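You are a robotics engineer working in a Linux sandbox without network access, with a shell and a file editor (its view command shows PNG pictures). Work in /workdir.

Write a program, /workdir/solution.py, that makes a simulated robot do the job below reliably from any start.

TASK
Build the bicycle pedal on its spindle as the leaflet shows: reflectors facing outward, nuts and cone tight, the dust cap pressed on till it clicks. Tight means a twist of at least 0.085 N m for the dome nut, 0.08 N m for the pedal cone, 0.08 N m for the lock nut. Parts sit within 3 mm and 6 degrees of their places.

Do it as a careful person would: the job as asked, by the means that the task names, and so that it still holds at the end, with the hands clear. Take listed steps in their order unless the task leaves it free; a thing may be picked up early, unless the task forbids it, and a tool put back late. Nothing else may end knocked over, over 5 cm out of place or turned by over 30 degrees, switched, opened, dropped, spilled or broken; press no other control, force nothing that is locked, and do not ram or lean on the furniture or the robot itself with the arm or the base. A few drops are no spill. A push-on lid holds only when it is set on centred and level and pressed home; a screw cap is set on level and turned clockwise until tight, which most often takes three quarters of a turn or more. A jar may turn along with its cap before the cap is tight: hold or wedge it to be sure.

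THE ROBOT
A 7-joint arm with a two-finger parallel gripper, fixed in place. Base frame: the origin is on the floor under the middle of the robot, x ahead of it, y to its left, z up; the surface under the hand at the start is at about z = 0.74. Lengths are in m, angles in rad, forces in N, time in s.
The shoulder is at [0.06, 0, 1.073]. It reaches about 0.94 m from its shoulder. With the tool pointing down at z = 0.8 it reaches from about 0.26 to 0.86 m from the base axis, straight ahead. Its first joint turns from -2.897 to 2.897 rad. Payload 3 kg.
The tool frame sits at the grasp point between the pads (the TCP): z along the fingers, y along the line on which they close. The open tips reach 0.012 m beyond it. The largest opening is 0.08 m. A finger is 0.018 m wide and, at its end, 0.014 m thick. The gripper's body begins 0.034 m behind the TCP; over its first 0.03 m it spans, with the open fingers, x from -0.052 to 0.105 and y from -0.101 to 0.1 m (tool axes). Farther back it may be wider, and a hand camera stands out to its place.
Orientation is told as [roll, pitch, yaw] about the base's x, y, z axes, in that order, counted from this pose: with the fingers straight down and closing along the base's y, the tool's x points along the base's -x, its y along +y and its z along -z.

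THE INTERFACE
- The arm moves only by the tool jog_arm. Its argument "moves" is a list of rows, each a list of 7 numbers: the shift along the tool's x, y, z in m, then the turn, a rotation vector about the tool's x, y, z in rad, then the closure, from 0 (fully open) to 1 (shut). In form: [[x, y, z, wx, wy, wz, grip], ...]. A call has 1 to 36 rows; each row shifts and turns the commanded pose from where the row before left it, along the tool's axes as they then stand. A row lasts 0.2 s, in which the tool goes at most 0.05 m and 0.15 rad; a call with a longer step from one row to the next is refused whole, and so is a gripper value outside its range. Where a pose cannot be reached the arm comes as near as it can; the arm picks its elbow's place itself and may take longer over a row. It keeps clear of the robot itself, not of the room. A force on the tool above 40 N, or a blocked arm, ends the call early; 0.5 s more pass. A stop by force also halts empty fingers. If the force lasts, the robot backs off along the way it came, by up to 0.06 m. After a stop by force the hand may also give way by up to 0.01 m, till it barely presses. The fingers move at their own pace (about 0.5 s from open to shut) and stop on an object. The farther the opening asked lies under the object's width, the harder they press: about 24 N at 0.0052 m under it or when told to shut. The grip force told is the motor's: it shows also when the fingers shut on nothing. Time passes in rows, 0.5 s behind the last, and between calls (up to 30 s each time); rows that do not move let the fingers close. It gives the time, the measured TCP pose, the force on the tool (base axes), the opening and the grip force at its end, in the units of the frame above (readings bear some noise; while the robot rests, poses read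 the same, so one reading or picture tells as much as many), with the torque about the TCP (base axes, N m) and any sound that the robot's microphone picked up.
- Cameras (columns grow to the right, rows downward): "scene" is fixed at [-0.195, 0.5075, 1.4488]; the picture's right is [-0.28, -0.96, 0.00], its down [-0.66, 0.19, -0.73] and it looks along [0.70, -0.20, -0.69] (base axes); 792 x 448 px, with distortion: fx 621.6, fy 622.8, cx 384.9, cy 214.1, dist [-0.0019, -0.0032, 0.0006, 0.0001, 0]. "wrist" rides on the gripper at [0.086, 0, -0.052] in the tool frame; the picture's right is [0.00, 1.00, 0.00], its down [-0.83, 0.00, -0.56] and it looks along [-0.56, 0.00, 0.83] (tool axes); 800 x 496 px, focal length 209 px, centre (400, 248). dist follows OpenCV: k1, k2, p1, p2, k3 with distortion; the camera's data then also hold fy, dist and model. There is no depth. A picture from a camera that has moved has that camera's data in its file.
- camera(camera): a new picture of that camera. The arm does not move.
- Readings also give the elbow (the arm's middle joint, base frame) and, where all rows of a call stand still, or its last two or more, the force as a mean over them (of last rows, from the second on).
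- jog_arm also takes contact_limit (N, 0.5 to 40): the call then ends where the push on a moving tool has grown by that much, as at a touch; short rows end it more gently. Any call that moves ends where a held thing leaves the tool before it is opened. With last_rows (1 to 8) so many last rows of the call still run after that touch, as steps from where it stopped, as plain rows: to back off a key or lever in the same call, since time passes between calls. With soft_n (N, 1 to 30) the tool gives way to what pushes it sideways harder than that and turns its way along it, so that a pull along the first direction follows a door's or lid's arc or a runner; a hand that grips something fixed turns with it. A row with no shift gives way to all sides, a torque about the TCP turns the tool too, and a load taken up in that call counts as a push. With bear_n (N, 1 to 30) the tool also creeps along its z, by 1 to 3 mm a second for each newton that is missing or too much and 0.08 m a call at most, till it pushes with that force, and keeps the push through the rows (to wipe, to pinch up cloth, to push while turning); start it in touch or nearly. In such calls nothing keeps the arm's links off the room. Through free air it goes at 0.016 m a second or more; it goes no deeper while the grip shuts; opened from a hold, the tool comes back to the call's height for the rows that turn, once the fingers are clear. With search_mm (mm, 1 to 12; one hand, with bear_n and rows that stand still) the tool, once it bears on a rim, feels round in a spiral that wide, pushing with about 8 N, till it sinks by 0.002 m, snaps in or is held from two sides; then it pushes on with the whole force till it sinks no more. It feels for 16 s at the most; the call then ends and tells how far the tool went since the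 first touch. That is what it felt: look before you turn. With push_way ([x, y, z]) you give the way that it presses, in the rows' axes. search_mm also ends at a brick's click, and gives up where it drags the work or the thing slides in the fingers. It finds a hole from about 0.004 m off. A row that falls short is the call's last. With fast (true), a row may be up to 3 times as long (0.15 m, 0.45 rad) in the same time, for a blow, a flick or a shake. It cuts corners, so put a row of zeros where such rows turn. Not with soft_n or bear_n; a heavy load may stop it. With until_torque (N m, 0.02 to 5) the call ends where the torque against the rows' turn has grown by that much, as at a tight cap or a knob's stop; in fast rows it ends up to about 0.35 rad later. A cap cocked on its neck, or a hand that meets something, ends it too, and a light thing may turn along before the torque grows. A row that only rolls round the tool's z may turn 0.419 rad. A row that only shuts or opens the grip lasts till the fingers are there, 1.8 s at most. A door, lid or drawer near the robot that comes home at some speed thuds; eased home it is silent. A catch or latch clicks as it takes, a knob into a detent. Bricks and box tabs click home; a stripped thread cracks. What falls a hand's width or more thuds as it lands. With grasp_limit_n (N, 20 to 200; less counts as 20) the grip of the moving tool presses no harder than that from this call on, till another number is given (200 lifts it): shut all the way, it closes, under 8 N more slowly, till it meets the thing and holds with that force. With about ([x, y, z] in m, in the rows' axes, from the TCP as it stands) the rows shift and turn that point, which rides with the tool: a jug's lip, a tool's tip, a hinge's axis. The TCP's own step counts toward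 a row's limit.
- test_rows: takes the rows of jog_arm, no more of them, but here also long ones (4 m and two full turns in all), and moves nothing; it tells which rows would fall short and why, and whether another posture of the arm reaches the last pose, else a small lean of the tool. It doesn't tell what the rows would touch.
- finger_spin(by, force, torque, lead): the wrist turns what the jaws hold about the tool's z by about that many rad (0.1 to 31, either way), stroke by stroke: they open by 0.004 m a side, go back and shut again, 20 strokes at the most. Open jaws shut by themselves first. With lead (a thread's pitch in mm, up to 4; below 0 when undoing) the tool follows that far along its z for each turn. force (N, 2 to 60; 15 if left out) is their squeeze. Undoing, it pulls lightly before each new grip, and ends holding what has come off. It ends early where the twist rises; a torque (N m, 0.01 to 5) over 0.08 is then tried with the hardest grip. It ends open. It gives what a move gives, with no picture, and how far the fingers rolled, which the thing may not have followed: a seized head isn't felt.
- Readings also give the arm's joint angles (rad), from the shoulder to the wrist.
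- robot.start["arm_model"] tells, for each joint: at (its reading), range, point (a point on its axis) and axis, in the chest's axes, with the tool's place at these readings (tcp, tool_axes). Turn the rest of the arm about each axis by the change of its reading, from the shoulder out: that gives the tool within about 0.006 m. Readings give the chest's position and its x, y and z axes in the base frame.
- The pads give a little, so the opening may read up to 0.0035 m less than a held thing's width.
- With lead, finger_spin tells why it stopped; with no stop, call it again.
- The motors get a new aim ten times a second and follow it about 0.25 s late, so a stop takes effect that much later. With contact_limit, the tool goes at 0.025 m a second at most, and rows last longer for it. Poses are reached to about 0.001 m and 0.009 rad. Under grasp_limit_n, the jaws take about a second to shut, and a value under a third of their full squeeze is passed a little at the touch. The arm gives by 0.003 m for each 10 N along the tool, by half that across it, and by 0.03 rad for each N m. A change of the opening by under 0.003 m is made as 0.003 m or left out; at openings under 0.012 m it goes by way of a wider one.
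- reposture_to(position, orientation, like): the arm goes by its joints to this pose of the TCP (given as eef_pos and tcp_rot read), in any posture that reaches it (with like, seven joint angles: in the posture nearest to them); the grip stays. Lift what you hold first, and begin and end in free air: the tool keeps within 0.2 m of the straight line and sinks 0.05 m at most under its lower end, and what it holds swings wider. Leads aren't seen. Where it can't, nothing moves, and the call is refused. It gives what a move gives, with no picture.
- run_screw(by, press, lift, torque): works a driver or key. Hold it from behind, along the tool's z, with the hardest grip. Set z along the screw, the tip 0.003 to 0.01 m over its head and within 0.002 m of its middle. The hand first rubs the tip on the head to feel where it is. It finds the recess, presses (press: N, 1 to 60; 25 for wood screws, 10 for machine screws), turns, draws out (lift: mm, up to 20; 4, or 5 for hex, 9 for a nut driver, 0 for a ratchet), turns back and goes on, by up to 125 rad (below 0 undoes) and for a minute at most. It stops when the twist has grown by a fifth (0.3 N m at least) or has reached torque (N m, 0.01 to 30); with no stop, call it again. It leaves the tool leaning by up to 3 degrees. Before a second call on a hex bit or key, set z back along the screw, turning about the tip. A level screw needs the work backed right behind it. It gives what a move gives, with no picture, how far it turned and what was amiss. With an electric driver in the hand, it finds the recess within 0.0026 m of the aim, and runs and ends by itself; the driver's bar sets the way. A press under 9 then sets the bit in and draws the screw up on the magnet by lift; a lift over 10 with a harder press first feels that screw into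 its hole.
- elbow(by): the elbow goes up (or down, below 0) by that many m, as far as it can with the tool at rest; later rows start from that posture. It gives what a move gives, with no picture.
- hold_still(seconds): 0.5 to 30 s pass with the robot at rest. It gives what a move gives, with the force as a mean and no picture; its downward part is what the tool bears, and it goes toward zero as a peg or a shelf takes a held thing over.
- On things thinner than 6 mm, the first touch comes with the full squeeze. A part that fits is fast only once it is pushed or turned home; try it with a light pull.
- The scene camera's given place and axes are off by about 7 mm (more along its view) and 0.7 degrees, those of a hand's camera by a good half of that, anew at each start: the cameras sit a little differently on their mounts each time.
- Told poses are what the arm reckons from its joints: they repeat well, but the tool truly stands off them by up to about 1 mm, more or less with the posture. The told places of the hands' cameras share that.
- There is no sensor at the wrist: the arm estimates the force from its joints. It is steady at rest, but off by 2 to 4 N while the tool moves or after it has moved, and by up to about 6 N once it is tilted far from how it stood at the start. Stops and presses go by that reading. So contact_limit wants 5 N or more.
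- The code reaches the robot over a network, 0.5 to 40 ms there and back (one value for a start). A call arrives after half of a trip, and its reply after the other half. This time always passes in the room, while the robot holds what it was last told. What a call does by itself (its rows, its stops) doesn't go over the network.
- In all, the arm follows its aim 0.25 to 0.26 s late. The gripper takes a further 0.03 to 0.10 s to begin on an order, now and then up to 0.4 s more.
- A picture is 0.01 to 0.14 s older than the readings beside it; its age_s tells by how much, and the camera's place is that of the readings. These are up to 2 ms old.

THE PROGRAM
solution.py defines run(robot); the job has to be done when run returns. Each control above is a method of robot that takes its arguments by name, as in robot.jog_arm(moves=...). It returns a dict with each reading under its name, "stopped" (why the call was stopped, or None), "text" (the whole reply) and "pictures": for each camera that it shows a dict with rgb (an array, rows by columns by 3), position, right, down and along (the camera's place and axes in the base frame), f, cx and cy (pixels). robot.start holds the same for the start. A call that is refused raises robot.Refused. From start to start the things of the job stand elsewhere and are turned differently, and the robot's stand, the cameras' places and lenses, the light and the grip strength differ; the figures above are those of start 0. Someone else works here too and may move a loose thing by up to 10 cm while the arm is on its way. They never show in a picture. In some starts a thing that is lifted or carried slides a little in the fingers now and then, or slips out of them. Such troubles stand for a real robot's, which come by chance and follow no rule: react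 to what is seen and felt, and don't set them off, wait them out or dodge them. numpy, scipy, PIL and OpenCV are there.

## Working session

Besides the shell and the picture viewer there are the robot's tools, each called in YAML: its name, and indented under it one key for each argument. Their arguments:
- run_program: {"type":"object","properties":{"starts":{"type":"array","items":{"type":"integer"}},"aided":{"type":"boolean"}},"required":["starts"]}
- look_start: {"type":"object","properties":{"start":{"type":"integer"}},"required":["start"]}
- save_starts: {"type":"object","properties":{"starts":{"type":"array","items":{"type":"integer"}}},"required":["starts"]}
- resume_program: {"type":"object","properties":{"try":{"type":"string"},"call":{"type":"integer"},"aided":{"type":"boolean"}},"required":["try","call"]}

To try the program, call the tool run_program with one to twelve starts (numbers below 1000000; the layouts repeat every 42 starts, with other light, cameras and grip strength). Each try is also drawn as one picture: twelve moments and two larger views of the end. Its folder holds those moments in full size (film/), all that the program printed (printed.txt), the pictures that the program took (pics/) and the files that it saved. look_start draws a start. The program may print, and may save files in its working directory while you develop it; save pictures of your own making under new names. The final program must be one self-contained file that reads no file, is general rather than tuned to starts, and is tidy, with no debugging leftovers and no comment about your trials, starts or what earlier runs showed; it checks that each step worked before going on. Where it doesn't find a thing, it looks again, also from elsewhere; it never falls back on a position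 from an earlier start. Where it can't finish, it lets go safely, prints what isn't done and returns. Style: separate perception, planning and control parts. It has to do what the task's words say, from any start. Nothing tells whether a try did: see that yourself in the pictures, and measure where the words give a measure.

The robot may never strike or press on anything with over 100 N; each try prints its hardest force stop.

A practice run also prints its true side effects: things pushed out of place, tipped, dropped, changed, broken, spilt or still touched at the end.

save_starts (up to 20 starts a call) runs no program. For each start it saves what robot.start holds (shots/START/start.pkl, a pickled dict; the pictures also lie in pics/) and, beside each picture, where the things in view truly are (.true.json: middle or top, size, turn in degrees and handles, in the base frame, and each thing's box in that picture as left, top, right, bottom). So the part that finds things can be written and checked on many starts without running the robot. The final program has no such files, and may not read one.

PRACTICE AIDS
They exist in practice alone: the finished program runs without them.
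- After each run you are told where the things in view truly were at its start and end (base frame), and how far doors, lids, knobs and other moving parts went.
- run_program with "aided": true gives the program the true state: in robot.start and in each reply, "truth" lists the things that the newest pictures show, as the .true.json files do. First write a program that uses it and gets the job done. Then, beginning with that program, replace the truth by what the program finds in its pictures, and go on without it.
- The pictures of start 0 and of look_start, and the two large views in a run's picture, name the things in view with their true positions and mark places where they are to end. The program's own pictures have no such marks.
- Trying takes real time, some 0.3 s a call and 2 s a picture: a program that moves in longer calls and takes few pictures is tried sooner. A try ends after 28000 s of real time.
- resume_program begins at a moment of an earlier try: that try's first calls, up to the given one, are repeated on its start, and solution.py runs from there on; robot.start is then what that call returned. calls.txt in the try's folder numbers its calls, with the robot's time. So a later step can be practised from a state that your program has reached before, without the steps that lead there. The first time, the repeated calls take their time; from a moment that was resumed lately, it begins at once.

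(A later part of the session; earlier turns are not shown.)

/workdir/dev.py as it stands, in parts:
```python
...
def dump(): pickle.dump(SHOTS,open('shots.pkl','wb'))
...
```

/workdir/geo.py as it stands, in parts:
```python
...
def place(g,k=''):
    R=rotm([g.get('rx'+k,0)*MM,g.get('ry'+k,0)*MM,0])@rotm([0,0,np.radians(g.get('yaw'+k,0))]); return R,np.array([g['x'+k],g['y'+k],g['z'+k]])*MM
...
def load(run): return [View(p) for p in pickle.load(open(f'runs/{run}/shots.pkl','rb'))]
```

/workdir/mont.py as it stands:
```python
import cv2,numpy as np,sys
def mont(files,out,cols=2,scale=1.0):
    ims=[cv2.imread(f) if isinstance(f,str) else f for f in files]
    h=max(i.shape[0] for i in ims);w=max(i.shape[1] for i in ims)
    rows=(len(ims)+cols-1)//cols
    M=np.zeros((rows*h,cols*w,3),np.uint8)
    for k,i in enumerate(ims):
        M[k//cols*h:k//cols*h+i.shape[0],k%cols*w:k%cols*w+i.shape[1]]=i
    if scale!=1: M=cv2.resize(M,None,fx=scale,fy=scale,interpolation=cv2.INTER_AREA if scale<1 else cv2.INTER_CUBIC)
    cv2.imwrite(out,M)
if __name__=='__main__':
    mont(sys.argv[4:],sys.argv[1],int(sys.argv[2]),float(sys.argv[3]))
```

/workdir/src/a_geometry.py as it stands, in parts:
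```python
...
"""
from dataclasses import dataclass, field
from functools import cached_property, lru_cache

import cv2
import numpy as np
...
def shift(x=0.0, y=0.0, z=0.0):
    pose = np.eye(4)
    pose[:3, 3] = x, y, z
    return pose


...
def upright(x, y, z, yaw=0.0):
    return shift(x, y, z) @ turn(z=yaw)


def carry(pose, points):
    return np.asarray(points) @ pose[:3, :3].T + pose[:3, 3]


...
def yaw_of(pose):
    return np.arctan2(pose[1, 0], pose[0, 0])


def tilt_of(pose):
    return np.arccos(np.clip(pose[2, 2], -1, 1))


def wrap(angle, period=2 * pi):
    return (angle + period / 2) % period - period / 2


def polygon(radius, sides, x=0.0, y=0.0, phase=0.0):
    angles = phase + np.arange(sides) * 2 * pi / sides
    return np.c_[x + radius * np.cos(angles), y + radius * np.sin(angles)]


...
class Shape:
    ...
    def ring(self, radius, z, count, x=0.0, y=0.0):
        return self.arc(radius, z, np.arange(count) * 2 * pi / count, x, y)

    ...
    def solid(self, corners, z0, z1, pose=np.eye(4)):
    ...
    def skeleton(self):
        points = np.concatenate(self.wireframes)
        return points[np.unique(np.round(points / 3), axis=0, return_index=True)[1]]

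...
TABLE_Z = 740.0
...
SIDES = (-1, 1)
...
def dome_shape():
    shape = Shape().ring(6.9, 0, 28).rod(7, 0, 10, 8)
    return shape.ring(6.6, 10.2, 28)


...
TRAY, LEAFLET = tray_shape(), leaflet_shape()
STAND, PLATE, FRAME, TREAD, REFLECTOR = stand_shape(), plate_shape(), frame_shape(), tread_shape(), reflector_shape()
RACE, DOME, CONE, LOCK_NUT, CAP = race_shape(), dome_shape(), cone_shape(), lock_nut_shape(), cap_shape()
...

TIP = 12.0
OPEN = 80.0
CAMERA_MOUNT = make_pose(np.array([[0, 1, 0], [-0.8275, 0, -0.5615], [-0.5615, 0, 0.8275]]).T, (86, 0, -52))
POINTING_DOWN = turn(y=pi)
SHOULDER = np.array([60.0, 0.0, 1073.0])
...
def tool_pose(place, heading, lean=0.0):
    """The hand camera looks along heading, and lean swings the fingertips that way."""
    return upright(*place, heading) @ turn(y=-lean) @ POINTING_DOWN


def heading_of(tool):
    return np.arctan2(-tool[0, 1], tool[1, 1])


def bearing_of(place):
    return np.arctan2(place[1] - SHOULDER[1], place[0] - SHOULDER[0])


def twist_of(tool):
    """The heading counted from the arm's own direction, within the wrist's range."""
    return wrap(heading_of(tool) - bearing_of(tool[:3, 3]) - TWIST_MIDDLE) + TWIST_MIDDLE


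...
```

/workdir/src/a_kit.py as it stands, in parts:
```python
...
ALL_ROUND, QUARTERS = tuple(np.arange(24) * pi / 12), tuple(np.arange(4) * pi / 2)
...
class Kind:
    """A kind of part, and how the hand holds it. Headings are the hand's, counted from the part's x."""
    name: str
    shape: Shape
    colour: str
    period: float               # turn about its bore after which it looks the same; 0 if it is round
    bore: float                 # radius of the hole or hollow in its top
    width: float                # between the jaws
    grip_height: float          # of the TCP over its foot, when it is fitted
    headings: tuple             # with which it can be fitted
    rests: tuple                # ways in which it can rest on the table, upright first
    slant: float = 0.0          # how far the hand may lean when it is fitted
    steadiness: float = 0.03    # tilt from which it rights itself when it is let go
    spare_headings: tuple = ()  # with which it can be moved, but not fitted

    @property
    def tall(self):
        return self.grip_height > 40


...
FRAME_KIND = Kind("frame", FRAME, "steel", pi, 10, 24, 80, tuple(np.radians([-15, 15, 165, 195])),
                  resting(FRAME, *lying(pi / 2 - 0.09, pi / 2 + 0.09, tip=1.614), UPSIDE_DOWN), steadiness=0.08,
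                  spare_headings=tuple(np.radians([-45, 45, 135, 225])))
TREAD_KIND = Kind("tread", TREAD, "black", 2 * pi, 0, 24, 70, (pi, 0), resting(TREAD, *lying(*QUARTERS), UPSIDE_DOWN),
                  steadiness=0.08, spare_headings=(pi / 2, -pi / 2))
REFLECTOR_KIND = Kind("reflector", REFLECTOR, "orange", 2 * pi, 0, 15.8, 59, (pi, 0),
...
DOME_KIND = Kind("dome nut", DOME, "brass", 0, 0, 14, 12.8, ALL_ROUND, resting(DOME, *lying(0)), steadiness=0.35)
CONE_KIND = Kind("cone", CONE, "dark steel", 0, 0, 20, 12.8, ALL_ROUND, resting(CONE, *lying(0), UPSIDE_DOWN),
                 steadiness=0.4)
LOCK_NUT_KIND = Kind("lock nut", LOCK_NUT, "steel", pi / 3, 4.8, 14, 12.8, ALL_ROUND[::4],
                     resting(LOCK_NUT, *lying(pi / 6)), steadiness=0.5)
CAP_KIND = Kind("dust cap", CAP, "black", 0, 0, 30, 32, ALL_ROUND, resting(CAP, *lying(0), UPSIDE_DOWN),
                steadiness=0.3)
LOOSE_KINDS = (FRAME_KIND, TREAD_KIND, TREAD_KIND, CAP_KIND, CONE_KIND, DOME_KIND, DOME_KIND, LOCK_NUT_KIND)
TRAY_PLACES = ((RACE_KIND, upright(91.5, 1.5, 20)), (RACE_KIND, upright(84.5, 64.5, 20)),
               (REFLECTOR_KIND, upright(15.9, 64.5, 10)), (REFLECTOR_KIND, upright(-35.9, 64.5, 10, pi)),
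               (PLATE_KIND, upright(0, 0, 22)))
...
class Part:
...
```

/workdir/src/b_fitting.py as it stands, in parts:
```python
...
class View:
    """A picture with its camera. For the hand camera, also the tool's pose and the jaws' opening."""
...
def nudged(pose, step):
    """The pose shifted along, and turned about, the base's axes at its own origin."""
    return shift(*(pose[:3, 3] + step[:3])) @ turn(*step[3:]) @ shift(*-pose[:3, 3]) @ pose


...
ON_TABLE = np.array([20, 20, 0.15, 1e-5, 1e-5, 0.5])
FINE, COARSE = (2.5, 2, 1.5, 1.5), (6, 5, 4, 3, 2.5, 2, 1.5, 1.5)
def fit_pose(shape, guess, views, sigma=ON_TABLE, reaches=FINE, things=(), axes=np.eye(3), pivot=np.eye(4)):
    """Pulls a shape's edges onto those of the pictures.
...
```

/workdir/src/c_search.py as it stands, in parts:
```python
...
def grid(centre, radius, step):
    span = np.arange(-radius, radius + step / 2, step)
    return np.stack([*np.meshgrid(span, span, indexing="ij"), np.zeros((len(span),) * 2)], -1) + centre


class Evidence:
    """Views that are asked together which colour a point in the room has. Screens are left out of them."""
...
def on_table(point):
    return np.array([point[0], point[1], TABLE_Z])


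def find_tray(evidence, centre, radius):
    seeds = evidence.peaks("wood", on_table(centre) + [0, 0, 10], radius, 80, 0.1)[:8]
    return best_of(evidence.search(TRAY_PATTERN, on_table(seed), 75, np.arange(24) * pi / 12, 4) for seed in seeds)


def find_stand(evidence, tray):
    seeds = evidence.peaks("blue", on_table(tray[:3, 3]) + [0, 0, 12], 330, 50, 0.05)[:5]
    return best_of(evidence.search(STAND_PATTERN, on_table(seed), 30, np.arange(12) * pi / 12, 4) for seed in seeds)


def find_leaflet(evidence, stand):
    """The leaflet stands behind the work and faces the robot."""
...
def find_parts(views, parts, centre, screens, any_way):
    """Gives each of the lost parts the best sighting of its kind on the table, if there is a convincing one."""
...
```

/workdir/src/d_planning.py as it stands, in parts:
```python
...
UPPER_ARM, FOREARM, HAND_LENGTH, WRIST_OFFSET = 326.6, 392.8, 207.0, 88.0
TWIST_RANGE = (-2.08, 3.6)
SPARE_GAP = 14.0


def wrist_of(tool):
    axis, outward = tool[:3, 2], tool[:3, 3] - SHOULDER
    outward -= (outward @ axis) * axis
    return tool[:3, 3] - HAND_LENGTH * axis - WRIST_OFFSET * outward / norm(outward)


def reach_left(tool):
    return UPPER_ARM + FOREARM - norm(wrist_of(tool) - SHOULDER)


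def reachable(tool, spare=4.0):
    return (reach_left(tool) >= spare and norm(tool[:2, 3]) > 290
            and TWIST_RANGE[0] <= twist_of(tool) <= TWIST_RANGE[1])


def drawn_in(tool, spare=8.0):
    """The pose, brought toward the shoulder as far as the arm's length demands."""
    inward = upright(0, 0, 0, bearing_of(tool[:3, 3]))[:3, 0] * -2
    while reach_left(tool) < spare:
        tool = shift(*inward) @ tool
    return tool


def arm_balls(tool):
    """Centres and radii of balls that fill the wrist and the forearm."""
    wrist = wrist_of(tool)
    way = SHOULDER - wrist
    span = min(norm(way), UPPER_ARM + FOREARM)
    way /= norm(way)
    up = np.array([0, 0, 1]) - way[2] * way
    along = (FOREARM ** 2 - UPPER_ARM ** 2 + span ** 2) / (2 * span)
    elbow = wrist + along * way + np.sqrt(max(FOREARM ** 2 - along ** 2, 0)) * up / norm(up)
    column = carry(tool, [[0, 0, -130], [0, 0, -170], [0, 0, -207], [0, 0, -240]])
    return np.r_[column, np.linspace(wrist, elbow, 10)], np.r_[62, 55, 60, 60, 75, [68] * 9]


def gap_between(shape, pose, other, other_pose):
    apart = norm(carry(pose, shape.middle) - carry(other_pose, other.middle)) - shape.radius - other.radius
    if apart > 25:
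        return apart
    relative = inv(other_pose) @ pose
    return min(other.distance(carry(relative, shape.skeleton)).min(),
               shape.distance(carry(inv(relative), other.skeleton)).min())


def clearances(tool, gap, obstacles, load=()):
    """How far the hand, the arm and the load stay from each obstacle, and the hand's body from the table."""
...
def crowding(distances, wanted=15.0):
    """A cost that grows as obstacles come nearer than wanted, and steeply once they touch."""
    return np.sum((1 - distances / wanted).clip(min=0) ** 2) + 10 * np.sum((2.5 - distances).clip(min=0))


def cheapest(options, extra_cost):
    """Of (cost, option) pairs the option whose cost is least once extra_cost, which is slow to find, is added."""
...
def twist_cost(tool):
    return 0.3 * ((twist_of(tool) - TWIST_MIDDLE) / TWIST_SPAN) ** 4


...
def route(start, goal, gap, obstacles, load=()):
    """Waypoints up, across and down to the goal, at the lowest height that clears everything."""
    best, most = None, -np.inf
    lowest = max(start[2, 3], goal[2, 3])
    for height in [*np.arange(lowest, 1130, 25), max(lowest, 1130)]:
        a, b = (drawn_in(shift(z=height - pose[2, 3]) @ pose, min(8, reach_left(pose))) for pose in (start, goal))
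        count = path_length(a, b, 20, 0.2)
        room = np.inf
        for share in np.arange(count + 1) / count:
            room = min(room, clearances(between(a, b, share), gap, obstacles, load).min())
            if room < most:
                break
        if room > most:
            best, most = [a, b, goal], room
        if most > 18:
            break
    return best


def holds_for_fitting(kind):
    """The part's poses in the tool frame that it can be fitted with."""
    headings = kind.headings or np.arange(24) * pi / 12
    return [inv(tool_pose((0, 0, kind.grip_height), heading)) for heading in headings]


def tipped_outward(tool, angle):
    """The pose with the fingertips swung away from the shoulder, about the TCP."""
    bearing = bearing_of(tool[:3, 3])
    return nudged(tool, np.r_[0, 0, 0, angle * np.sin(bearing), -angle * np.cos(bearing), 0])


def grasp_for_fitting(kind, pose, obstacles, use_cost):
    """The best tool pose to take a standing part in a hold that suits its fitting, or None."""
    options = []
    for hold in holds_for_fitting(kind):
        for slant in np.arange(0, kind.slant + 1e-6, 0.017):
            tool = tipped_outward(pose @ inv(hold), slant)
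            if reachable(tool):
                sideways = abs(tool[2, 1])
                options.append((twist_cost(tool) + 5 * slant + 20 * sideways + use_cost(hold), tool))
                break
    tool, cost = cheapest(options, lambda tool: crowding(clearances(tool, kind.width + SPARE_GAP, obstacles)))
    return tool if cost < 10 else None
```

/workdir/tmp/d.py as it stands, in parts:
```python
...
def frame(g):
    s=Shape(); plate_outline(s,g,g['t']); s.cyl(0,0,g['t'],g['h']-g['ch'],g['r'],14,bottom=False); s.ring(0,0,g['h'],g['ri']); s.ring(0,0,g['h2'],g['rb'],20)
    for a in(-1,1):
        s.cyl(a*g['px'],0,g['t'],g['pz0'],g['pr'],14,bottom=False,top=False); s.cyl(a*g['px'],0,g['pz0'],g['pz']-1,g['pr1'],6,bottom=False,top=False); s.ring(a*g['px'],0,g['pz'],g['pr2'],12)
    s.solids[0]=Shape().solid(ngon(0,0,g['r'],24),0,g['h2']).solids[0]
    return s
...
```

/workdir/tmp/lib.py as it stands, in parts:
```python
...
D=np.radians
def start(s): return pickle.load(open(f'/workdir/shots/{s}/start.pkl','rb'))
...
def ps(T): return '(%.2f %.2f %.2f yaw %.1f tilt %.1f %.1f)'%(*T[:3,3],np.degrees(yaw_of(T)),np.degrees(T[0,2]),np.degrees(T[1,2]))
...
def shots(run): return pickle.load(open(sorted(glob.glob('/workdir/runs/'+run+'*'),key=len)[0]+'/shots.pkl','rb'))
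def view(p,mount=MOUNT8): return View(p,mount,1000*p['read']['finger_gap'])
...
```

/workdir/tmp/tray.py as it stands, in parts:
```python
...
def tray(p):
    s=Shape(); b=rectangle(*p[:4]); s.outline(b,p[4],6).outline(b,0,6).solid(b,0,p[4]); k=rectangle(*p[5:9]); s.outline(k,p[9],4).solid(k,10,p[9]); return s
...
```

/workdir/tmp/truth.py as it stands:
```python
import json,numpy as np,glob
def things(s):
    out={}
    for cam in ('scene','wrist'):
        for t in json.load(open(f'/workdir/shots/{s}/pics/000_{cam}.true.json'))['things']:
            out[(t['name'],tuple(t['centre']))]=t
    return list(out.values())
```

```bash
cd /workdir && python3 - <<'E'
s=open('src/a_geometry.py').read()
s=s.replace('''    return shape.ring(6.6, 10.2, 28)
''','''    return shape.ring(6.6, 10.2, 28).solid(polygon(4.5, 8), 10, 14)
''')
s=s.replace('''def heading_of(tool):''','''def lean_of(up):
    """The lean at which a direction, given in the tool frame, points upward."""
    return np.arctan2(-up[0], -up[2])


def heading_of(tool):''')
s=s.replace('''TIP = 12.0
''','''TIP = 12.0
PAD = np.array([[x, 0, z] for x in np.linspace(-9, 9, 10) for z in np.linspace(-6, TIP, 10)])
''')
open('src/a_geometry.py','w').write(s)
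s=open('src/a_kit.py').read()
s=s.replace('''    spare_headings: tuple = ()  # with which it can be moved, but not fitted
''','''    spare_grips: tuple = ()     # headings and widths with which it can be moved, but not fitted

    @property
    def grips(self):
        return [(heading, self.width) for heading in self.headings] + list(self.spare_grips)
''')
s=s.replace('''spare_headings=tuple(np.radians([-45, 45, 135, 225])))''','''spare_grips=(*((heading + pi / 4, 24) for heading in QUARTERS), (pi / 2, 61), (-pi / 2, 61)))''')
s=s.replace('''spare_headings=(pi / 2, -pi / 2))''','''spare_grips=((pi / 2, 27), (-pi / 2, 27)))''')
open('src/a_kit.py','w').write(s)

s=open('src/d_planning.py').read()
s=s.replace("TWIST_RANGE = (-2.08, 3.6)","TWIST_RANGE = (-2.0, 3.55)")
s=s.replace('''def wrist_of(tool):
    axis, outward = tool[:3, 2], tool[:3, 3] - SHOULDER
    outward -= (outward @ axis) * axis
    return tool[:3, 3] - HAND_LENGTH * axis - WRIST_OFFSET * outward / norm(outward)
''','''def outward_of(tool):
    """The direction away from the shoulder and across the fingers, in the tool frame."""
    way = (tool[:3, 3] - SHOULDER) @ tool[:3, :2]
    return way / norm(way)


def wrist_of(tool):
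    return carry(tool, [*(-WRIST_OFFSET * outward_of(tool)), -HAND_LENGTH])
''')
s=s.replace('''    return (reach_left(tool) >= spare and norm(tool[:2, 3]) > 290
            and TWIST_RANGE[0] <= twist_of(tool) <= TWIST_RANGE[1])
''','''    x, y = outward_of(tool)
    twists = twist_of(tool), twist_of(tool) + wrap(np.arctan2(-y, -x) - twist_of(tool))
    return (reach_left(tool) >= spare and norm(tool[:2, 3]) > 290
            and TWIST_RANGE[0] <= min(twists) and max(twists) <= TWIST_RANGE[1])
''')
s=s.replace('''    lowest = max(start[2, 3], goal[2, 3])
''','''    hang = max([TIP] + [-carry(goal @ hold, shape.skeleton)[:, 2].min() + goal[2, 3] for shape, hold in load])
    lowest = max(start[2, 3], goal[2, 3], TABLE_Z + CRUISE + hang)
''')
s=s.replace("SPARE_GAP = 14.0\n","SPARE_GAP = 14.0\nCRUISE = 98.0\nLOOKOUT_Z = 1065.0\n")
i=s.index('def holds_for_fitting')
s=s[:i]+'''def tipped_outward(tool, angle):
    """The pose with the fingertips swung away from the shoulder, about the TCP."""
    bearing = bearing_of(tool[:3, 3])
    return nudged(tool, np.r_[0, 0, 0, angle * np.sin(bearing), -angle * np.cos(bearing), 0])


def within_reach(place, heading):
    """The pose, fingers down, that comes nearest to a place."""
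    return drawn_in(tool_pose(place * np.r_[[max(1, 330 / norm(place[:2]))] * 2, 1], heading))


def lookout(place, aside=0.0):
    """A pose high over everything, from which a place and its surroundings are seen."""
    bearing = bearing_of(place)
    return within_reach(carry(upright(*place[:2], LOOKOUT_Z, bearing), [-60, aside, 0]), bearing)


def viewpoints(place, twists, obstacles):
    """Free poses that point at a place on the table from close by, one for each twist where there is one."""
    for twist in twists:
        aimed = tool_pose(on_table(place), bearing_of(place) + twist)
        tools = (tipped_outward(aimed, lean) @ shift(z=-distance)
                 for distance in (130, 190, 260) for lean in (0, 0.15, 0.3, 0.45, 0.6, -0.3))
        yield from islice((tool for tool in tools if reachable(tool) and clearances(tool, OPEN, obstacles).min() > 20), 1)


@dataclass
class Grasp:
    tool: np.ndarray
    width: float


class Room:
    """What there is round the hand: known obstacles, and evidence of where the table is bare."""

    def __init__(self, obstacles, evidence):
        self.obstacles, self.evidence = obstacles, evidence

    def cost(self, tool, width):
        gap = width + SPARE_GAP
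        tips = carry(tool, [[x, side * (gap / 2 + y), TIP] for side in SIDES for x in (-11, 0, 11) for y in (0, 8, 16)])
        low = tips[:, 2].min() < TABLE_Z + 15
        tips[:, 2] = TABLE_Z
        unknown = 1 - self.evidence.ever("table", tips[None]).mean()
        return crowding(clearances(tool, gap, self.obstacles)) + 4 * unknown * low

    def free_spot(self, near):
        """A bare place on the table, within easy reach and well away from everything."""
        points = grid(on_table(near), 600, 10)
        bare = 10 * cv2.distanceTransform((self.evidence.ever("table", points) > 0.5).astype(np.uint8), cv2.DIST_L2, 3)
        apart = np.min([shape.distance(carry(inv(pose), points + [0, 0, 5])) for shape, pose in self.obstacles], axis=0)
        awkward = (abs(norm(points[..., :2], axis=-1) - 560) - 120).clip(min=0)
        cost = (3 * (80 - bare).clip(min=0) + (130 - apart).clip(min=0) + awkward + 0.1 * norm(points - near, axis=-1))
        return points.reshape(-1, 3)[cost.argmin()]


def grasp_for_fitting(kind, pose, room, use_cost):
    """The best grasp of a standing part in a hold that suits its fitting, or None."""
    options = []
    for heading in kind.headings if tilt_of(pose) < 0.3 else ():
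        straight = pose @ tool_pose((0, 0, kind.grip_height), heading)
        for slant in np.arange(0, kind.slant + 1e-6, 0.017):
            tool = tipped_outward(straight, slant)
            if reachable(tool):
                options.append((twist_cost(tool) + 5 * slant + 20 * abs(tool[2, 1]) + use_cost(inv(straight) @ pose), tool))
                break
    tool, cost = cheapest(options, lambda tool: room.cost(tool, kind.width))
    return Grasp(tool, kind.width) if cost < 10 else None


def leaning_grasps(kind, pose):
    """Grasps of a resting part with level jaws and the hand leaning about them, each with its cost."""
    height = kind.shape.skeleton[:, 2].max()
    level = max(height / 2, height - 11)
    point = carry(pose, [0, 0, level if tilt_of(pose) < 2.4 else height - level])
    for heading, width in kind.grips:
        across = pose[:3, :3] @ [-np.sin(heading), np.cos(heading), 0]
        for lean in np.radians(np.arange(-55, 51, 5)) if abs(across[2]) < 0.13 else ():
            tool = tool_pose((0, 0, 0), np.arctan2(-across[0], across[1]), lean)
            pad = carry(tool, PAD)
            z = max(point[2] - pad[:, 2].mean(), TABLE_Z + 0.8 - pad[:, 2].min())
            touching = pad[abs(pad[:, 2] + z - point[2]) < 3].mean(0)
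            tool[:3, 3] = *(point - touching)[:2], z
            if reachable(tool):
                yield twist_cost(tool) + 2 * abs(lean) + 0.1 * (reach_left(tool) < 10), Grasp(tool, width)


def set_down(kind, hold, width, spot, room, overturned):
    """The best tool pose to leave a held part upright at a spot, or an overturned one on its side; and its cost."""
    level = lean_of(hold[:3, 2])
    level -= np.sign(level) * pi / 2 * overturned
    options = []
    for short in np.array([0, 0.5, 1]) * min(kind.steadiness, abs(level)) if abs(level) < 1.4 else ():
        for twist in np.arange(12) * pi / 6:
            tool = tool_pose((0, 0, 0), bearing_of(spot) + twist, level - np.sign(level) * short)
            foot, tips = carry(tool @ hold, kind.shape.skeleton)[:, 2].min(), carry(tool, PAD)[:, 2].min() - 0.5
            tool[:3, 3] = spot - [0, 0, min(foot, tips)]
            inward = -tool[:2, 2] @ spot[:2] / norm(spot[:2])
            if reachable(tool, 15):
                options.append((twist_cost(tool) + inward + 1 + short / kind.steadiness + max(foot - tips, 0), tool))
    return cheapest(options, lambda tool: room.cost(tool, width))


def grasp_for_moving(kind, pose, spot, room):
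    """The best grasp to bring a part that is too far away, hemmed in or not upright to a spot, or None."""
    def further_cost(grasp):
        cost = room.cost(grasp.tool, grasp.width)
        if cost < 30:
            cost += set_down(kind, inv(grasp.tool) @ pose, grasp.width, spot, room, tilt_of(pose) > 2.4)[1]
        return cost

    grasp, cost = cheapest(leaning_grasps(kind, pose), further_cost)
    return grasp if cost < 30 else None
'''
open('src/d_planning.py','w').write(s)
s=open('src/a_geometry.py').read()
s=s.replace("from functools import cached_property, lru_cache\n","from functools import cached_property, lru_cache\nfrom itertools import islice\n").replace("import dataclass, field","import dataclass")
open('src/a_geometry.py','w').write(s)
E
cat > tmp/p1.py <<'E'
exec(open('tmp/lib.py').read())
import time
print(lean_of(tool_pose((0,0,0),.3,.4)[2,:3]))
NAME={'pedal frame':FRAME_KIND,'rubber tread':TREAD_KIND,'dome nut':DOME_KIND,'pedal cone':CONE_KIND,'lock nut':LOCK_NUT_KIND,'dust cap':CAP_KIND}
class Bare:
    def ever(s,c,p): return np.ones(p.shape[:2])
cal=pickle.load(open('tmp/cal.pkl','rb'))
for s in cal:
    S=shots('024_start%d'%s); tray,_,lf=S[0]['found']; st,m=cal[s]; V=[view(p,m) for p in S]; t0=time.time()
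    E=Evidence(V); tray=fit_pose(TRAY,tray,V,ON_TABLE,COARSE)
    P=[Part(k,st,lost=True) for k in LOOSE_KINDS]
    fixed=[(STAND,st),(LEAFLET,lf),(TRAY,tray)]
    find_parts(V,P,st[:3,3],fixed+[(k.shape,tray@p) for k,p in TRAY_PLACES],False)
    P=[Part(k,tray@p) for k,p in TRAY_PLACES]+P
    order=[P[i] for i in (0,5,6,7,2,3,4,10,11,1,9,12,8)]
    out=[]
    for i,p in enumerate(order):
        room=Room(fixed+[(q.kind.shape,q.pose) for q in order[i+1:]],E); t1=time.time()
        g=grasp_for_fitting(p.kind,p.pose,room,lambda h:0)
        if g: 
            c=room.cost(g.tool,g.width)
            if c>1: out.append('%s c%.1f'%(p.kind.name,c))
            continue
        spot=room.free_spot(p.pose[:3,3]); g=grasp_for_moving(p.kind,p.pose,spot,room)
        if not g: out.append(p.kind.name+' NONE r%.0f'%norm(p.pose[:2,3]-SHOULDER[:2])); continue
        t,c=set_down(p.kind,inv(g.tool)@p.pose,g.width,spot,room,False)
        out.append('%s r%.0f lean %.0f tw %.0f w%.0f c%.1f -> r%.0f d%.0f tw %.0f c%.1f %.1fs'%(p.kind.name,norm(p.pose[:2,3]-SHOULDER[:2]),np.degrees(lean_of(g.tool[2,:3])),np.degrees(twist_of(g.tool)),g.width,room.cost(g.tool,g.width),norm(spot[:2]),norm(spot-p.pose[:3,3]),np.degrees(twist_of(t)),c,time.time()-t1))
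    print(s,' | '.join(out))
E
python3 tmp/p1.py
```

```text
0.4000000000000001
0 tread r470 lean 10 tw 5 w27 c0.0 -> r499 d170 tw 0 c0.8 0.2s
2 tread NONE r817 | dome nut r868 lean -30 tw 182 w14 c0.0 -> r615 d297 tw 150 c0.6 0.1s | lock nut NONE r877
6 cone r627 lean 10 tw -14 w20 c0.1 -> r560 d212 tw 0 c1.1 0.8s
7 tread r712 lean 0 tw 158 w27 c0.0 -> r678 d241 tw 30 c1.0 0.2s | dust cap r829 lean 15 tw 28 w30 c0.0 -> r679 d191 tw 0 c0.7 0.3s
10 tread r873 lean 30 tw -27 w27 c0.0 -> r710 d260 tw 0 c0.5 0.1s | dust cap r734 lean -10 tw -31 w30 c0.7 -> r697 d269 tw 150 c0.9 0.6s
16 tread NONE r873 | dome nut r810 lean 5 tw 4 w14 c0.0 -> r561 d301 tw 0 c0.9 0.3s | lock nut NONE r636
22 tread NONE r889 | lock nut r832 lean -15 tw 164 w14 c0.0 -> r571 d306 tw 150 c0.8 0.1s
27 frame r805 lean 5 tw 37 w24 c0.0 -> r683 d170 tw 0 c0.9 0.3s | tread r861 lean 35 tw -47 w24 c0.0 -> r691 d316 tw 0 c0.4 0.1s | cone r879 lean -35 tw 179 w20 c0.2 -> r560 d361 tw 150 c1.2 0.1s
28 tread r821 lean 10 tw 27 w24 c0.0 -> r711 d161 tw 0 c0.8 0.1s | dome nut r820 lean 15 tw -19 w14 c0.0 -> r644 d403 tw 0 c0.7 0.3s | cone NONE r826
35 tread r867 lean 35 tw -40 w27 c0.0 -> r682 d247 tw 0 c0.4 0.1s | lock nut r682 lean -30 tw -40 w14 c13.4 -> r682 d255 tw 150 c0.6 0.2s
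36 tread r639 lean 0 tw 48 w27 c0.3 -> r505 d247 tw 60 c1.0 0.2s
37 dome nut NONE r878 | lock nut r842 lean -25 tw 178 w14 c0.0 -> r522 d370 tw 150 c0.7 0.1s
```

```bash
cd /workdir && cat > tmp/p0.py <<'E'
exec(open('tmp/lib.py').read())
cal=pickle.load(open('tmp/cal.pkl','rb')); W={}
for s in cal:
    S=shots('024_start%d'%s); tray,_,lf=S[0]['found']; st,m=cal[s]; V=[view(p,m) for p in S]
    tray=fit_pose(TRAY,tray,V,ON_TABLE,COARSE)
    P=[Part(k,st,lost=True) for k in LOOSE_KINDS]
    find_parts(V,P,st[:3,3],[(STAND,st),(LEAFLET,lf),(TRAY,tray)]+[(k.shape,tray@p) for k,p in TRAY_PLACES],False)
    W[s]=(st,lf,tray,[p.pose for p in P])
pickle.dump(W,open('tmp/worlds.pkl','wb'))
E
python3 tmp/p0.py; cat > tmp/p2.py <<'E'
exec(open('tmp/lib.py').read())
W=pickle.load(open('tmp/worlds.pkl','rb'))
def world(s):
    st,lf,tray,poses=W[s]
    P=[Part(k,tray@p) for k,p in TRAY_PLACES]+[Part(k,p) for k,p in zip(LOOSE_KINDS,poses)]
    return st,lf,tray,[P[i] for i in (0,5,6,7,2,3,4,10,11,1,9,12,8)]
for s,name,r in ((2,'tread',817),(2,'lock nut',877),(16,'lock nut',636),(22,'tread',889),(28,'cone',826),(37,'dome nut',878),(35,'lock nut',682)):
    st,lf,tray,order=world(s)
    i=[i for i,p in enumerate(order) if p.kind.name==name and abs(norm(p.pose[:2,3]-SHOULDER[:2])-r)<2][0]; p=order[i]
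    obs=[(STAND,st),(LEAFLET,lf),(TRAY,tray)]+[(q.kind.shape,q.pose) for q in order[i+1:]]; names=['table','stand','leaflet','tray']+[q.kind.name for q in order[i+1:]]
    print(s,name,'in leaflet',ps(inv(lf)@p.pose),'stand',ps(inv(st)@p.pose),'tray',ps(inv(tray)@p.pose), 'yaw-bearing %.0f'%np.degrees(wrap(yaw_of(p.pose)-bearing_of(p.pose[:3,3]))))
    R=[]
    for c,g in leaning_grasps(p.kind,p.pose):
        for sp in (14,7):
            cl=clearances(g.tool,g.width+sp,obs); R.append((cl.min(),sp,names[cl.argmin()],np.degrees(lean_of(g.tool[2,:3])).round(),np.degrees(twist_of(g.tool)).round(),round(reach_left(g.tool))))
    R.sort(key=lambda r:-r[0]); print('   ',len(R),[('%.1f'%r[0],*map(str,r[1:])) for r in R[:4]])
E
python3 tmp/p2.py
```

```text
2 tread in leaflet (-44.04 -179.22 -0.32 yaw 50.7 tilt 0.0 -0.0) stand (31.20 -54.19 -0.32 yaw -121.3 tilt -0.0 -0.0) tray (-191.40 64.19 0.05 yaw 57.3 tilt -0.0 -0.0) yaw-bearing -51
    56 [('-10.9', '14', 'stand', '-55.0', '129.0', '57'), ('-10.9', '7', 'stand', '-55.0', '129.0', '57'), ('-12.0', '14', 'stand', '50.0', '-51.0', '55'), ('-12.0', '7', 'stand', '50.0', '-51.0', '55')]
2 lock nut in leaflet (66.48 -104.03 -0.14 yaw 64.2 tilt 0.0 0.0) stand (-67.77 -144.04 -0.14 yaw -107.8 tilt -0.0 -0.0) tray (-90.27 151.60 0.23 yaw 70.8 tilt -0.0 -0.0) yaw-bearing -29
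    14 [('-35.3', '14', 'table', '45.0', '31.0', '6'), ('-35.3', '7', 'table', '45.0', '31.0', '6'), ('-39.2', '14', 'stand', '-45.0', '151.0', '7'), ('-39.2', '7', 'stand', '-45.0', '151.0', '7')]
16 lock nut in leaflet (0.60 -278.17 -0.06 yaw 54.7 tilt 0.0 0.0) stand (-9.94 45.28 -0.05 yaw -126.5 tilt 0.0 -0.0) tray (-128.77 -43.70 0.30 yaw 45.4 tilt -0.0 -0.0) yaw-bearing -63
    210 [('-2.7', '14', 'stand', '25.0', '-3.0', '222'), ('-2.9', '7', 'stand', '25.0', '-3.0', '222'), ('-3.1', '14', 'stand', '15.0', '-3.0', '203'), ('-3.1', '14', 'stand', '-15.0', '177.0', '203')]
22 tread in leaflet (-187.59 -71.01 -0.23 yaw -110.4 tilt 0.0 -0.0) stand (256.60 -145.15 -0.23 yaw 69.7 tilt 0.0 0.0) tray (-452.94 92.34 0.07 yaw -107.0 tilt -0.0 -0.0) yaw-bearing 136
    0 []
28 cone in leaflet (-68.34 -90.42 -0.16 yaw 82.7 tilt 0.0 -0.0) stand (-20.33 -118.36 -0.16 yaw -90.0 tilt 0.0 0.0) tray (-90.29 101.71 0.29 yaw 81.0 tilt -0.0 -0.0) yaw-bearing -9
    234 [('-3.3', '14', 'tray', '20.0', '51.0', '9'), ('-3.3', '7', 'tray', '20.0', '51.0', '9'), ('-4.1', '14', 'stand', '-40.0', '-114.0', '5'), ('-4.1', '7', 'stand', '-40.0', '-114.0', '5')]
37 dome nut in leaflet (14.83 -77.63 -0.05 yaw 49.7 tilt 0.0 -0.0) stand (101.28 -170.69 -0.05 yaw -135.0 tilt 0.0 0.0) tray (-237.48 221.70 0.38 yaw 29.5 tilt -0.0 -0.0) yaw-bearing -72
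    54 [('-41.6', '14', 'stand', '-45.0', '153.0', '7'), ('-41.6', '7', 'stand', '-45.0', '153.0', '7'), ('-41.6', '14', 'stand', '45.0', '-27.0', '7'), ('-41.6', '7', 'stand', '45.0', '-27.0', '7')]
35 lock nut in leaflet (-24.10 -68.98 -0.21 yaw 140.2 tilt -0.0 0.0) stand (22.51 -51.58 -0.21 yaw -41.8 tilt -0.0 -0.0) tray (-190.30 40.31 0.07 yaw 143.4 tilt -0.0 -0.0) yaw-bearing 20
    210 [('1.3', '14', 'stand', '-30.0', '-40.0', '28'), ('1.3', '7', 'stand', '-30.0', '-40.0', '28'), ('0.6', '14', 'stand', '-25.0', '-40.0', '43'), ('0.6', '7', 'stand', '-25.0', '-40.0', '43')]
```

```bash
cd /workdir && ls runs/024_start37 runs/024_start37/film | head -40; python3 - <<'E'
import cv2,glob,numpy as np
fs=sorted(glob.glob('/workdir/runs/024_start37/film/*'))
ims=[cv2.imread(f) for f in fs]; print([i.shape for i in ims][:14])
sel=[ims[i] for i in (3,7,-2,-1)]
sel=[cv2.resize(i,(800,int(800*i.shape[0]/i.shape[1]))) for i in sel]
h=min(i.shape[0] for i in sel); sel=[i[:h] for i in sel]
cv2.imwrite('/workdir/tmp/m1.png',np.vstack([np.hstack(sel[:2]),np.hstack(sel[2:])]))
E
```

```text
runs/024_start37:
calls.txt
film
film.png
log.txt
pics
printed.txt
shots.pkl
solution.py

runs/024_start37/film:
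00_0s.png
01_6s.png
02_6s.png
03_13s.png
04_13s.png
05_18s.png
06_18s.png
07_23s.png
08_23s.png
09_32s.png
10_32s.png
11_32s.png
[(400, 640, 3), (400, 640, 3), (400, 640, 3), (400, 640, 3), (400, 640, 3), (400, 640, 3), (400, 640, 3), (400, 640, 3), (400, 640, 3), (400, 640, 3), (400, 640, 3), (400, 640, 3)]
```

View /workdir/tmp/m1.png

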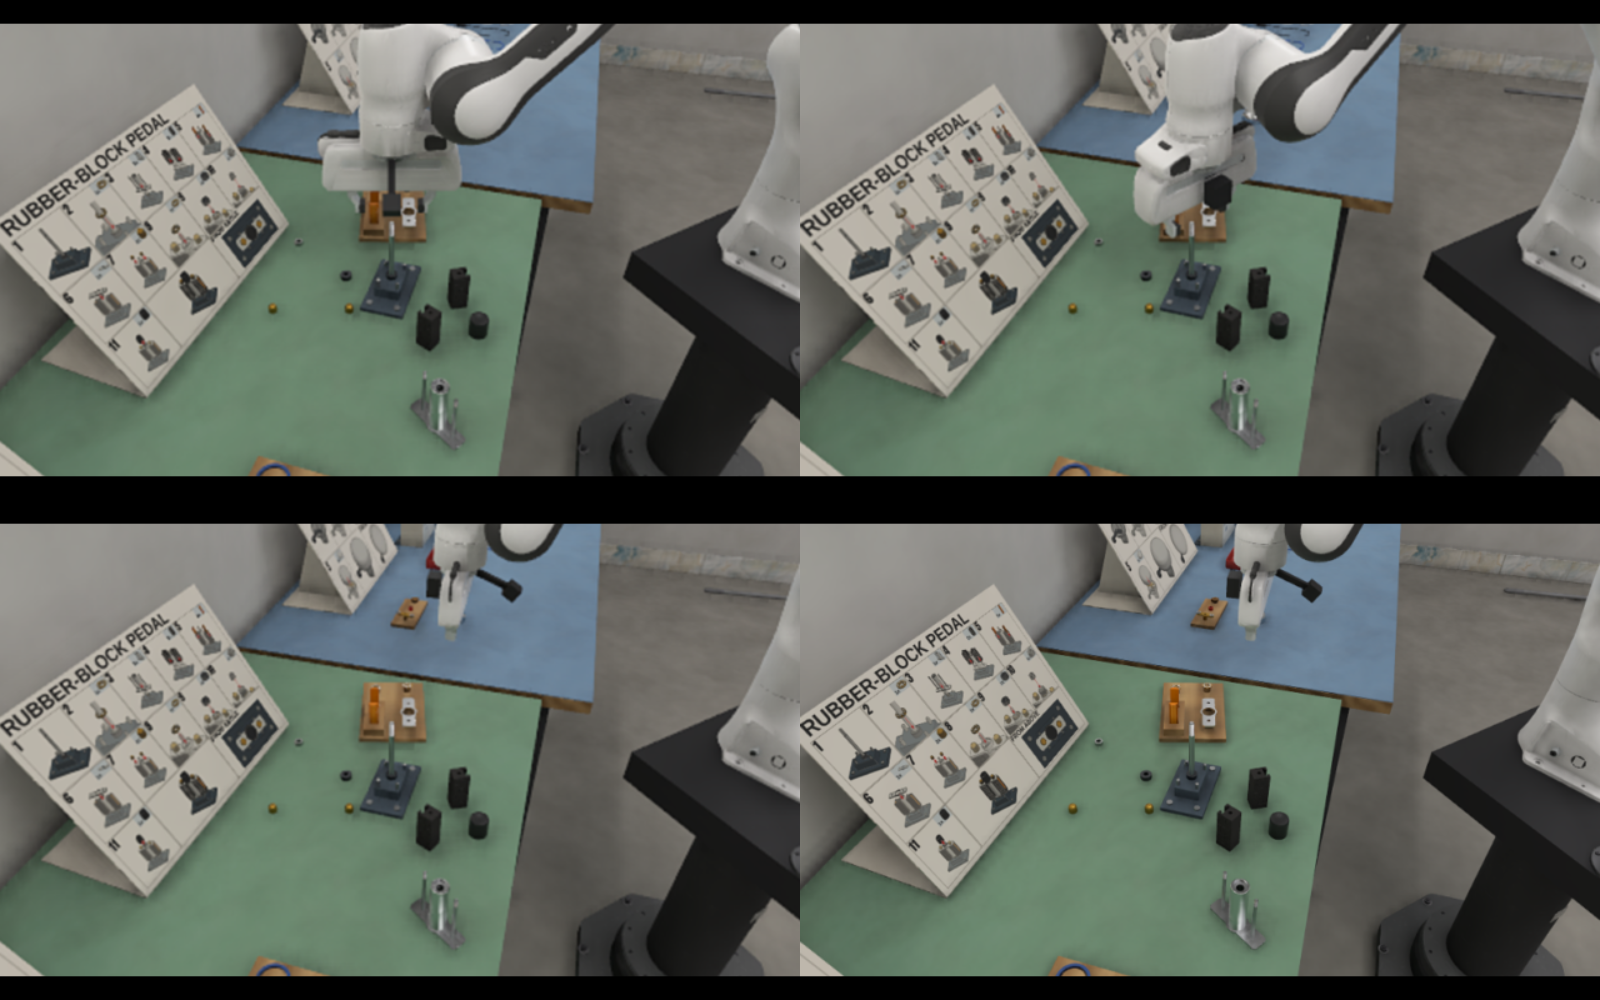

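```bash
cd /workdir && cat > tmp/p0.py <<'E'
exec(open('tmp/lib.py').read())
NAME={'pedal frame':FRAME_KIND,'rubber tread':TREAD_KIND,'dome nut':DOME_KIND,'pedal cone':CONE_KIND,'lock nut':LOCK_NUT_KIND,'dust cap':CAP_KIND}
W0=pickle.load(open('tmp/worlds.pkl','rb')); W={}
for s in range(42):
    r=start(s); T=things(s); ok=False
    for v in (View(r['pictures']['scene']),View(r['pictures']['wrist'],CAMERA_MOUNT,80)):
        E=Evidence([v]); tray,a=find_tray(E,SHOULDER,900)
        if a>.55:
            st,b=find_stand(E,tray)
            if b>.45: ok=True; break
    def one(n): 
        c=[t for t in T if t['name']==n]; return c[0] if c else None
    pl,lf=one('end plate'),one('pedal leaflet')
    poses=[]; 
    for n,k in NAME.items():
        for t in T:
            if t['name']==n and not any(norm(1000*np.array(t['centre'][:2])-q[:2,3])<5 for _,q in poses): poses.append((n,upright(*(1000*np.array(t['centre'][:2])),740,D(t['yaw']))))
    if not ok or pl is None or lf is None: print(s,'no',ok,len(poses)); continue
    yaw=D(pl['yaw']); yaw+=pi*round((yaw_of(tray)-yaw)/pi)
    true=upright(*(1000*np.array(pl['centre'][:2])),740,yaw); st=true@inv(tray)@st
    ly=D(lf['yaw']); ly+=pi*round((bearing_of(st[:3,3])-pi/2-ly)/pi)
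    L=upright(*(1000*np.array(lf['centre'][:2])),740,ly)@shift(y=-96.5)
    if s in W0: print(s,(st-W0[s][0])[:2,3].round(),(L-W0[s][1])[:2,3].round(),end='; '); st=W0[s][0]
    if len(poses)!=8: print(s,'parts',len(poses))
    W[s]=(st,L,true,poses)
pickle.dump(W,open('tmp/worlds42.pkl','wb'))
E
python3 tmp/p0.py
```

```text
0 no True 8
1 no True 8
2 no True 8
3 no True 8
4 no True 8
5 no True 8
6 no True 8
7 no True 8
9 no True 8
10 no True 8
11 no True 8
12 no True 8
13 no True 8
14 no True 8
15 no True 8
16 no True 8
17 no True 8
18 no True 8
19 no True 8
20 no True 8
21 no True 8
22 no True 8
23 no True 8
24 no True 8
25 no True 8
26 no True 8
27 no True 8
28 no True 8
29 no True 8
30 no True 8
31 no True 8
32 no True 8
33 no True 8
34 no True 8
35 no True 8
36 no True 8
37 no True 8
38 no True 8
39 no True 8
40 no True 8
41 no True 8
```

```bash
cd /workdir && python3 - <<'E'
exec(open('tmp/lib.py').read())
for s in (0,1,2): print(sorted({t['name'] for t in things(s)}))
E
```

```text
['dome nut', 'dust cap', 'end plate', 'hub ball race', 'lock nut', 'pawl', 'pedal ball race', 'pedal cone', 'pedal frame', 'pedal reflector', 'rubber tread', 'snap ring']
['dome nut', 'dust cap', 'end plate', 'lock nut', 'pedal ball race', 'pedal cone', 'pedal frame', 'pedal reflector', 'rubber tread']
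['dome nut', 'dust cap', 'end plate', 'lock nut', 'pedal ball race', 'pedal cone', 'pedal frame', 'pedal reflector', 'rubber tread']
```

```bash
cd /workdir && python3 - <<'E'
s=open('tmp/p0.py').read()
s=s.replace(" or lf is None","")
s=s.replace("st=true@inv(tray)@st\n","L,c=find_leaflet(Evidence([View(r['pictures']['scene']),View(r['pictures']['wrist'],CAMERA_MOUNT,80)]),st); L=true@inv(tray)@L; st=true@inv(tray)@st\n")
s=s.replace("    ly=D(lf['yaw']); ly+=pi*round((bearing_of(st[:3,3])-pi/2-ly)/pi)\n    L=upright(*(1000*np.array(lf['centre'][:2])),740,ly)@shift(y=-96.5)\n","")
s=s.replace("st=W0[s][0]\n","st,L=W0[s][:2]\n")
open('tmp/p0.py','w').write(s)
s=open('src/d_planning.py').read()
i,j=s.index('def arm_balls'),s.index('def gap_between')
s=s[:i]+'''def arm_balls(tool):
    """Centres and radii of balls that fill the wrist and the forearm, whose motor and bar lie on the left."""
    wrist, outward = wrist_of(tool), tool[:3, :2] @ outward_of(tool)
    left = np.cross(outward, tool[:3, 2])
    span = min(norm(SHOULDER - wrist), UPPER_ARM + FOREARM)
    way = (SHOULDER - wrist) / norm(SHOULDER - wrist)
    up = np.array([0, 0, 1]) - way[2] * way
    cosine = (FOREARM ** 2 - UPPER_ARM ** 2 + span ** 2) / (2 * span * FOREARM)
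    back = cosine * way + np.sqrt(max(1 - cosine ** 2, 0)) * up / norm(up)
    balls = [(carry(tool, [0, 0, -z]), 48) for z in (125, 160, 200, 245)]
    balls += [(wrist + 44 * outward, 50), (wrist, 50), (wrist + 42 * left, 54), (wrist + 84 * left, 54)]
    balls += [(wrist + 80 * left + along * back, 42) for along in (45, 85, 125, 165)]
    balls += [(wrist + along * back, 62) for along in (200, 245, 290, 340, 390)]
    return tuple(map(np.array, zip(*balls)))


'''+s[j:]
open('src/d_planning.py','w').write(s)
E
python3 tmp/p0.py; cat > tmp/p3.py <<'E'
exec(open('tmp/lib.py').read())
NAME={'pedal frame':FRAME_KIND,'rubber tread':TREAD_KIND,'dome nut':DOME_KIND,'pedal cone':CONE_KIND,'lock nut':LOCK_NUT_KIND,'dust cap':CAP_KIND}
W=pickle.load(open('tmp/worlds42.pkl','rb'))
def world(s):
    st,lf,tray,poses=W[s]
    P=[Part(k,tray@p) for k,p in TRAY_PLACES]+[Part(NAME[n],p) for n,p in poses]
    for i in (6,8):
        if norm(P[i].pose[:2,3])>norm(P[i+1].pose[:2,3]): P[i],P[i+1]=P[i+1],P[i]
    return st,lf,tray,[P[i] for i in (0,5,6,7,2,3,4,8,9,1,10,11,12)]
class Bare:
    def ever(s,c,p): return np.ones(p.shape[:2])
BUILT=[(RACE,shift(z=36)),(FRAME,shift(z=38.5)),(TREAD,shift(28,0,41.6)),(TREAD,upright(-28,0,41.6,pi)),None,None,(PLATE,shift(z=109.5))]
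def obst(s,i):
    st,lf,tray,order=world(s); b=[(sh,st@p) for sh,p in filter(None,BUILT[:i])]
    return [(STAND,st),(LEAFLET,lf),(TRAY,tray)]+[(q.kind.shape,q.pose) for q in order[i+1:]]+b,['table','stand','leaflet','tray']+[q.kind.name for q in order[i+1:]]+['built']*9
if __name__=='__main__':
  for s in W:
    st,lf,tray,order=world(s)
    for i,p in enumerate(order):
        obs,names=obst(s,i); room=Room(obs,Bare())
        if grasp_for_fitting(p.kind,p.pose,room,lambda h:0): continue
        R=[]
        for c,g in leaning_grasps(p.kind,p.pose):
            cl=clearances(g.tool,g.width+SPARE_GAP,obs); R.append((cl.min(),names[cl.argmin()],np.degrees(lean_of(g.tool[2,:3])).round(),np.degrees(twist_of(g.tool)).round(),round(reach_left(g.tool))))
            if R[-1][0]>6: break
        R.sort(key=lambda r:-r[0])
        if not R or R[0][0]<3: print(s,p.kind.name,'r%.0f'%norm(p.pose[:2,3]-SHOULDER[:2]),'spindle at',carry(inv(upright(*p.pose[:3,3],bearing_of(p.pose[:3,3]))),st[:3,3])[:2].round(),len(R),[('%.1f'%r[0],*map(str,r[1:])) for r in R[:1]])
E
time python3 tmp/p3.py
```

```text
0 [2. 2.] [23.  4.]; 2 [ 2. -3.] [-8.  7.]; 6 [1. 5.] [6. 5.]; 7 [-0. -4.] [-2.  3.]; 10 [-4.  4.] [-4.  4.]; 16 [-9. -6.] [-7.  2.]; 22 [-7.  2.] [-1. -3.]; 27 [4. 5.] [19.  6.]; 28 [-9.  2.] [-0. 18.]; 35 [-4. -3.] [-4. -9.]; 36 [ 2. -8.] [-7.  4.]; 37 [-6. -1.] [ 1. -1.]; 2 tread r818 spindle at [-62. -12.] 28 [('-17.0', 'built', '10.0', '40.0', '12')]
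2 lock nut r878 spindle at [-129.   94.] 7 [('-29.0', 'stand', '-45.0', '150.0', '6')]
4 tread r729 spindle at [-74. -52.] 50 [('-3.4', 'stand', '-20.0', '30.0', '9')]
10 dust cap r734 spindle at [-55.  12.] 354 [('-6.5', 'built', '-10.0', '-22.0', '32')]
11 lock nut r844 spindle at [-156.  -40.] 19 [('-6.5', 'stand', '-25.0', '174.0', '23')]
16 lock nut r637 spindle at [ 45. -11.] 105 [('-2.7', 'stand', '25.0', '1.0', '222')]
22 tread r888 spindle at [-236. -175.] 0 []
23 dome nut r625 spindle at [-64. -34.] 431 [('2.9', 'stand', '20.0', '185.0', '97')]
35 lock nut r681 spindle at [-55.   5.] 105 [('-4.7', 'stand', '10.0', '199.0', '83')]
37 dome nut r880 spindle at [-200.  -14.] 24 [('-38.4', 'stand', '-35.0', '179.0', '5')]
37 lock nut r844 spindle at [-173.  118.] 17 [('-17.1', 'stand', '20.0', '-2.0', '14')]
real	0m15.826s
user	0m16.135s
sys	0m0.048s
```

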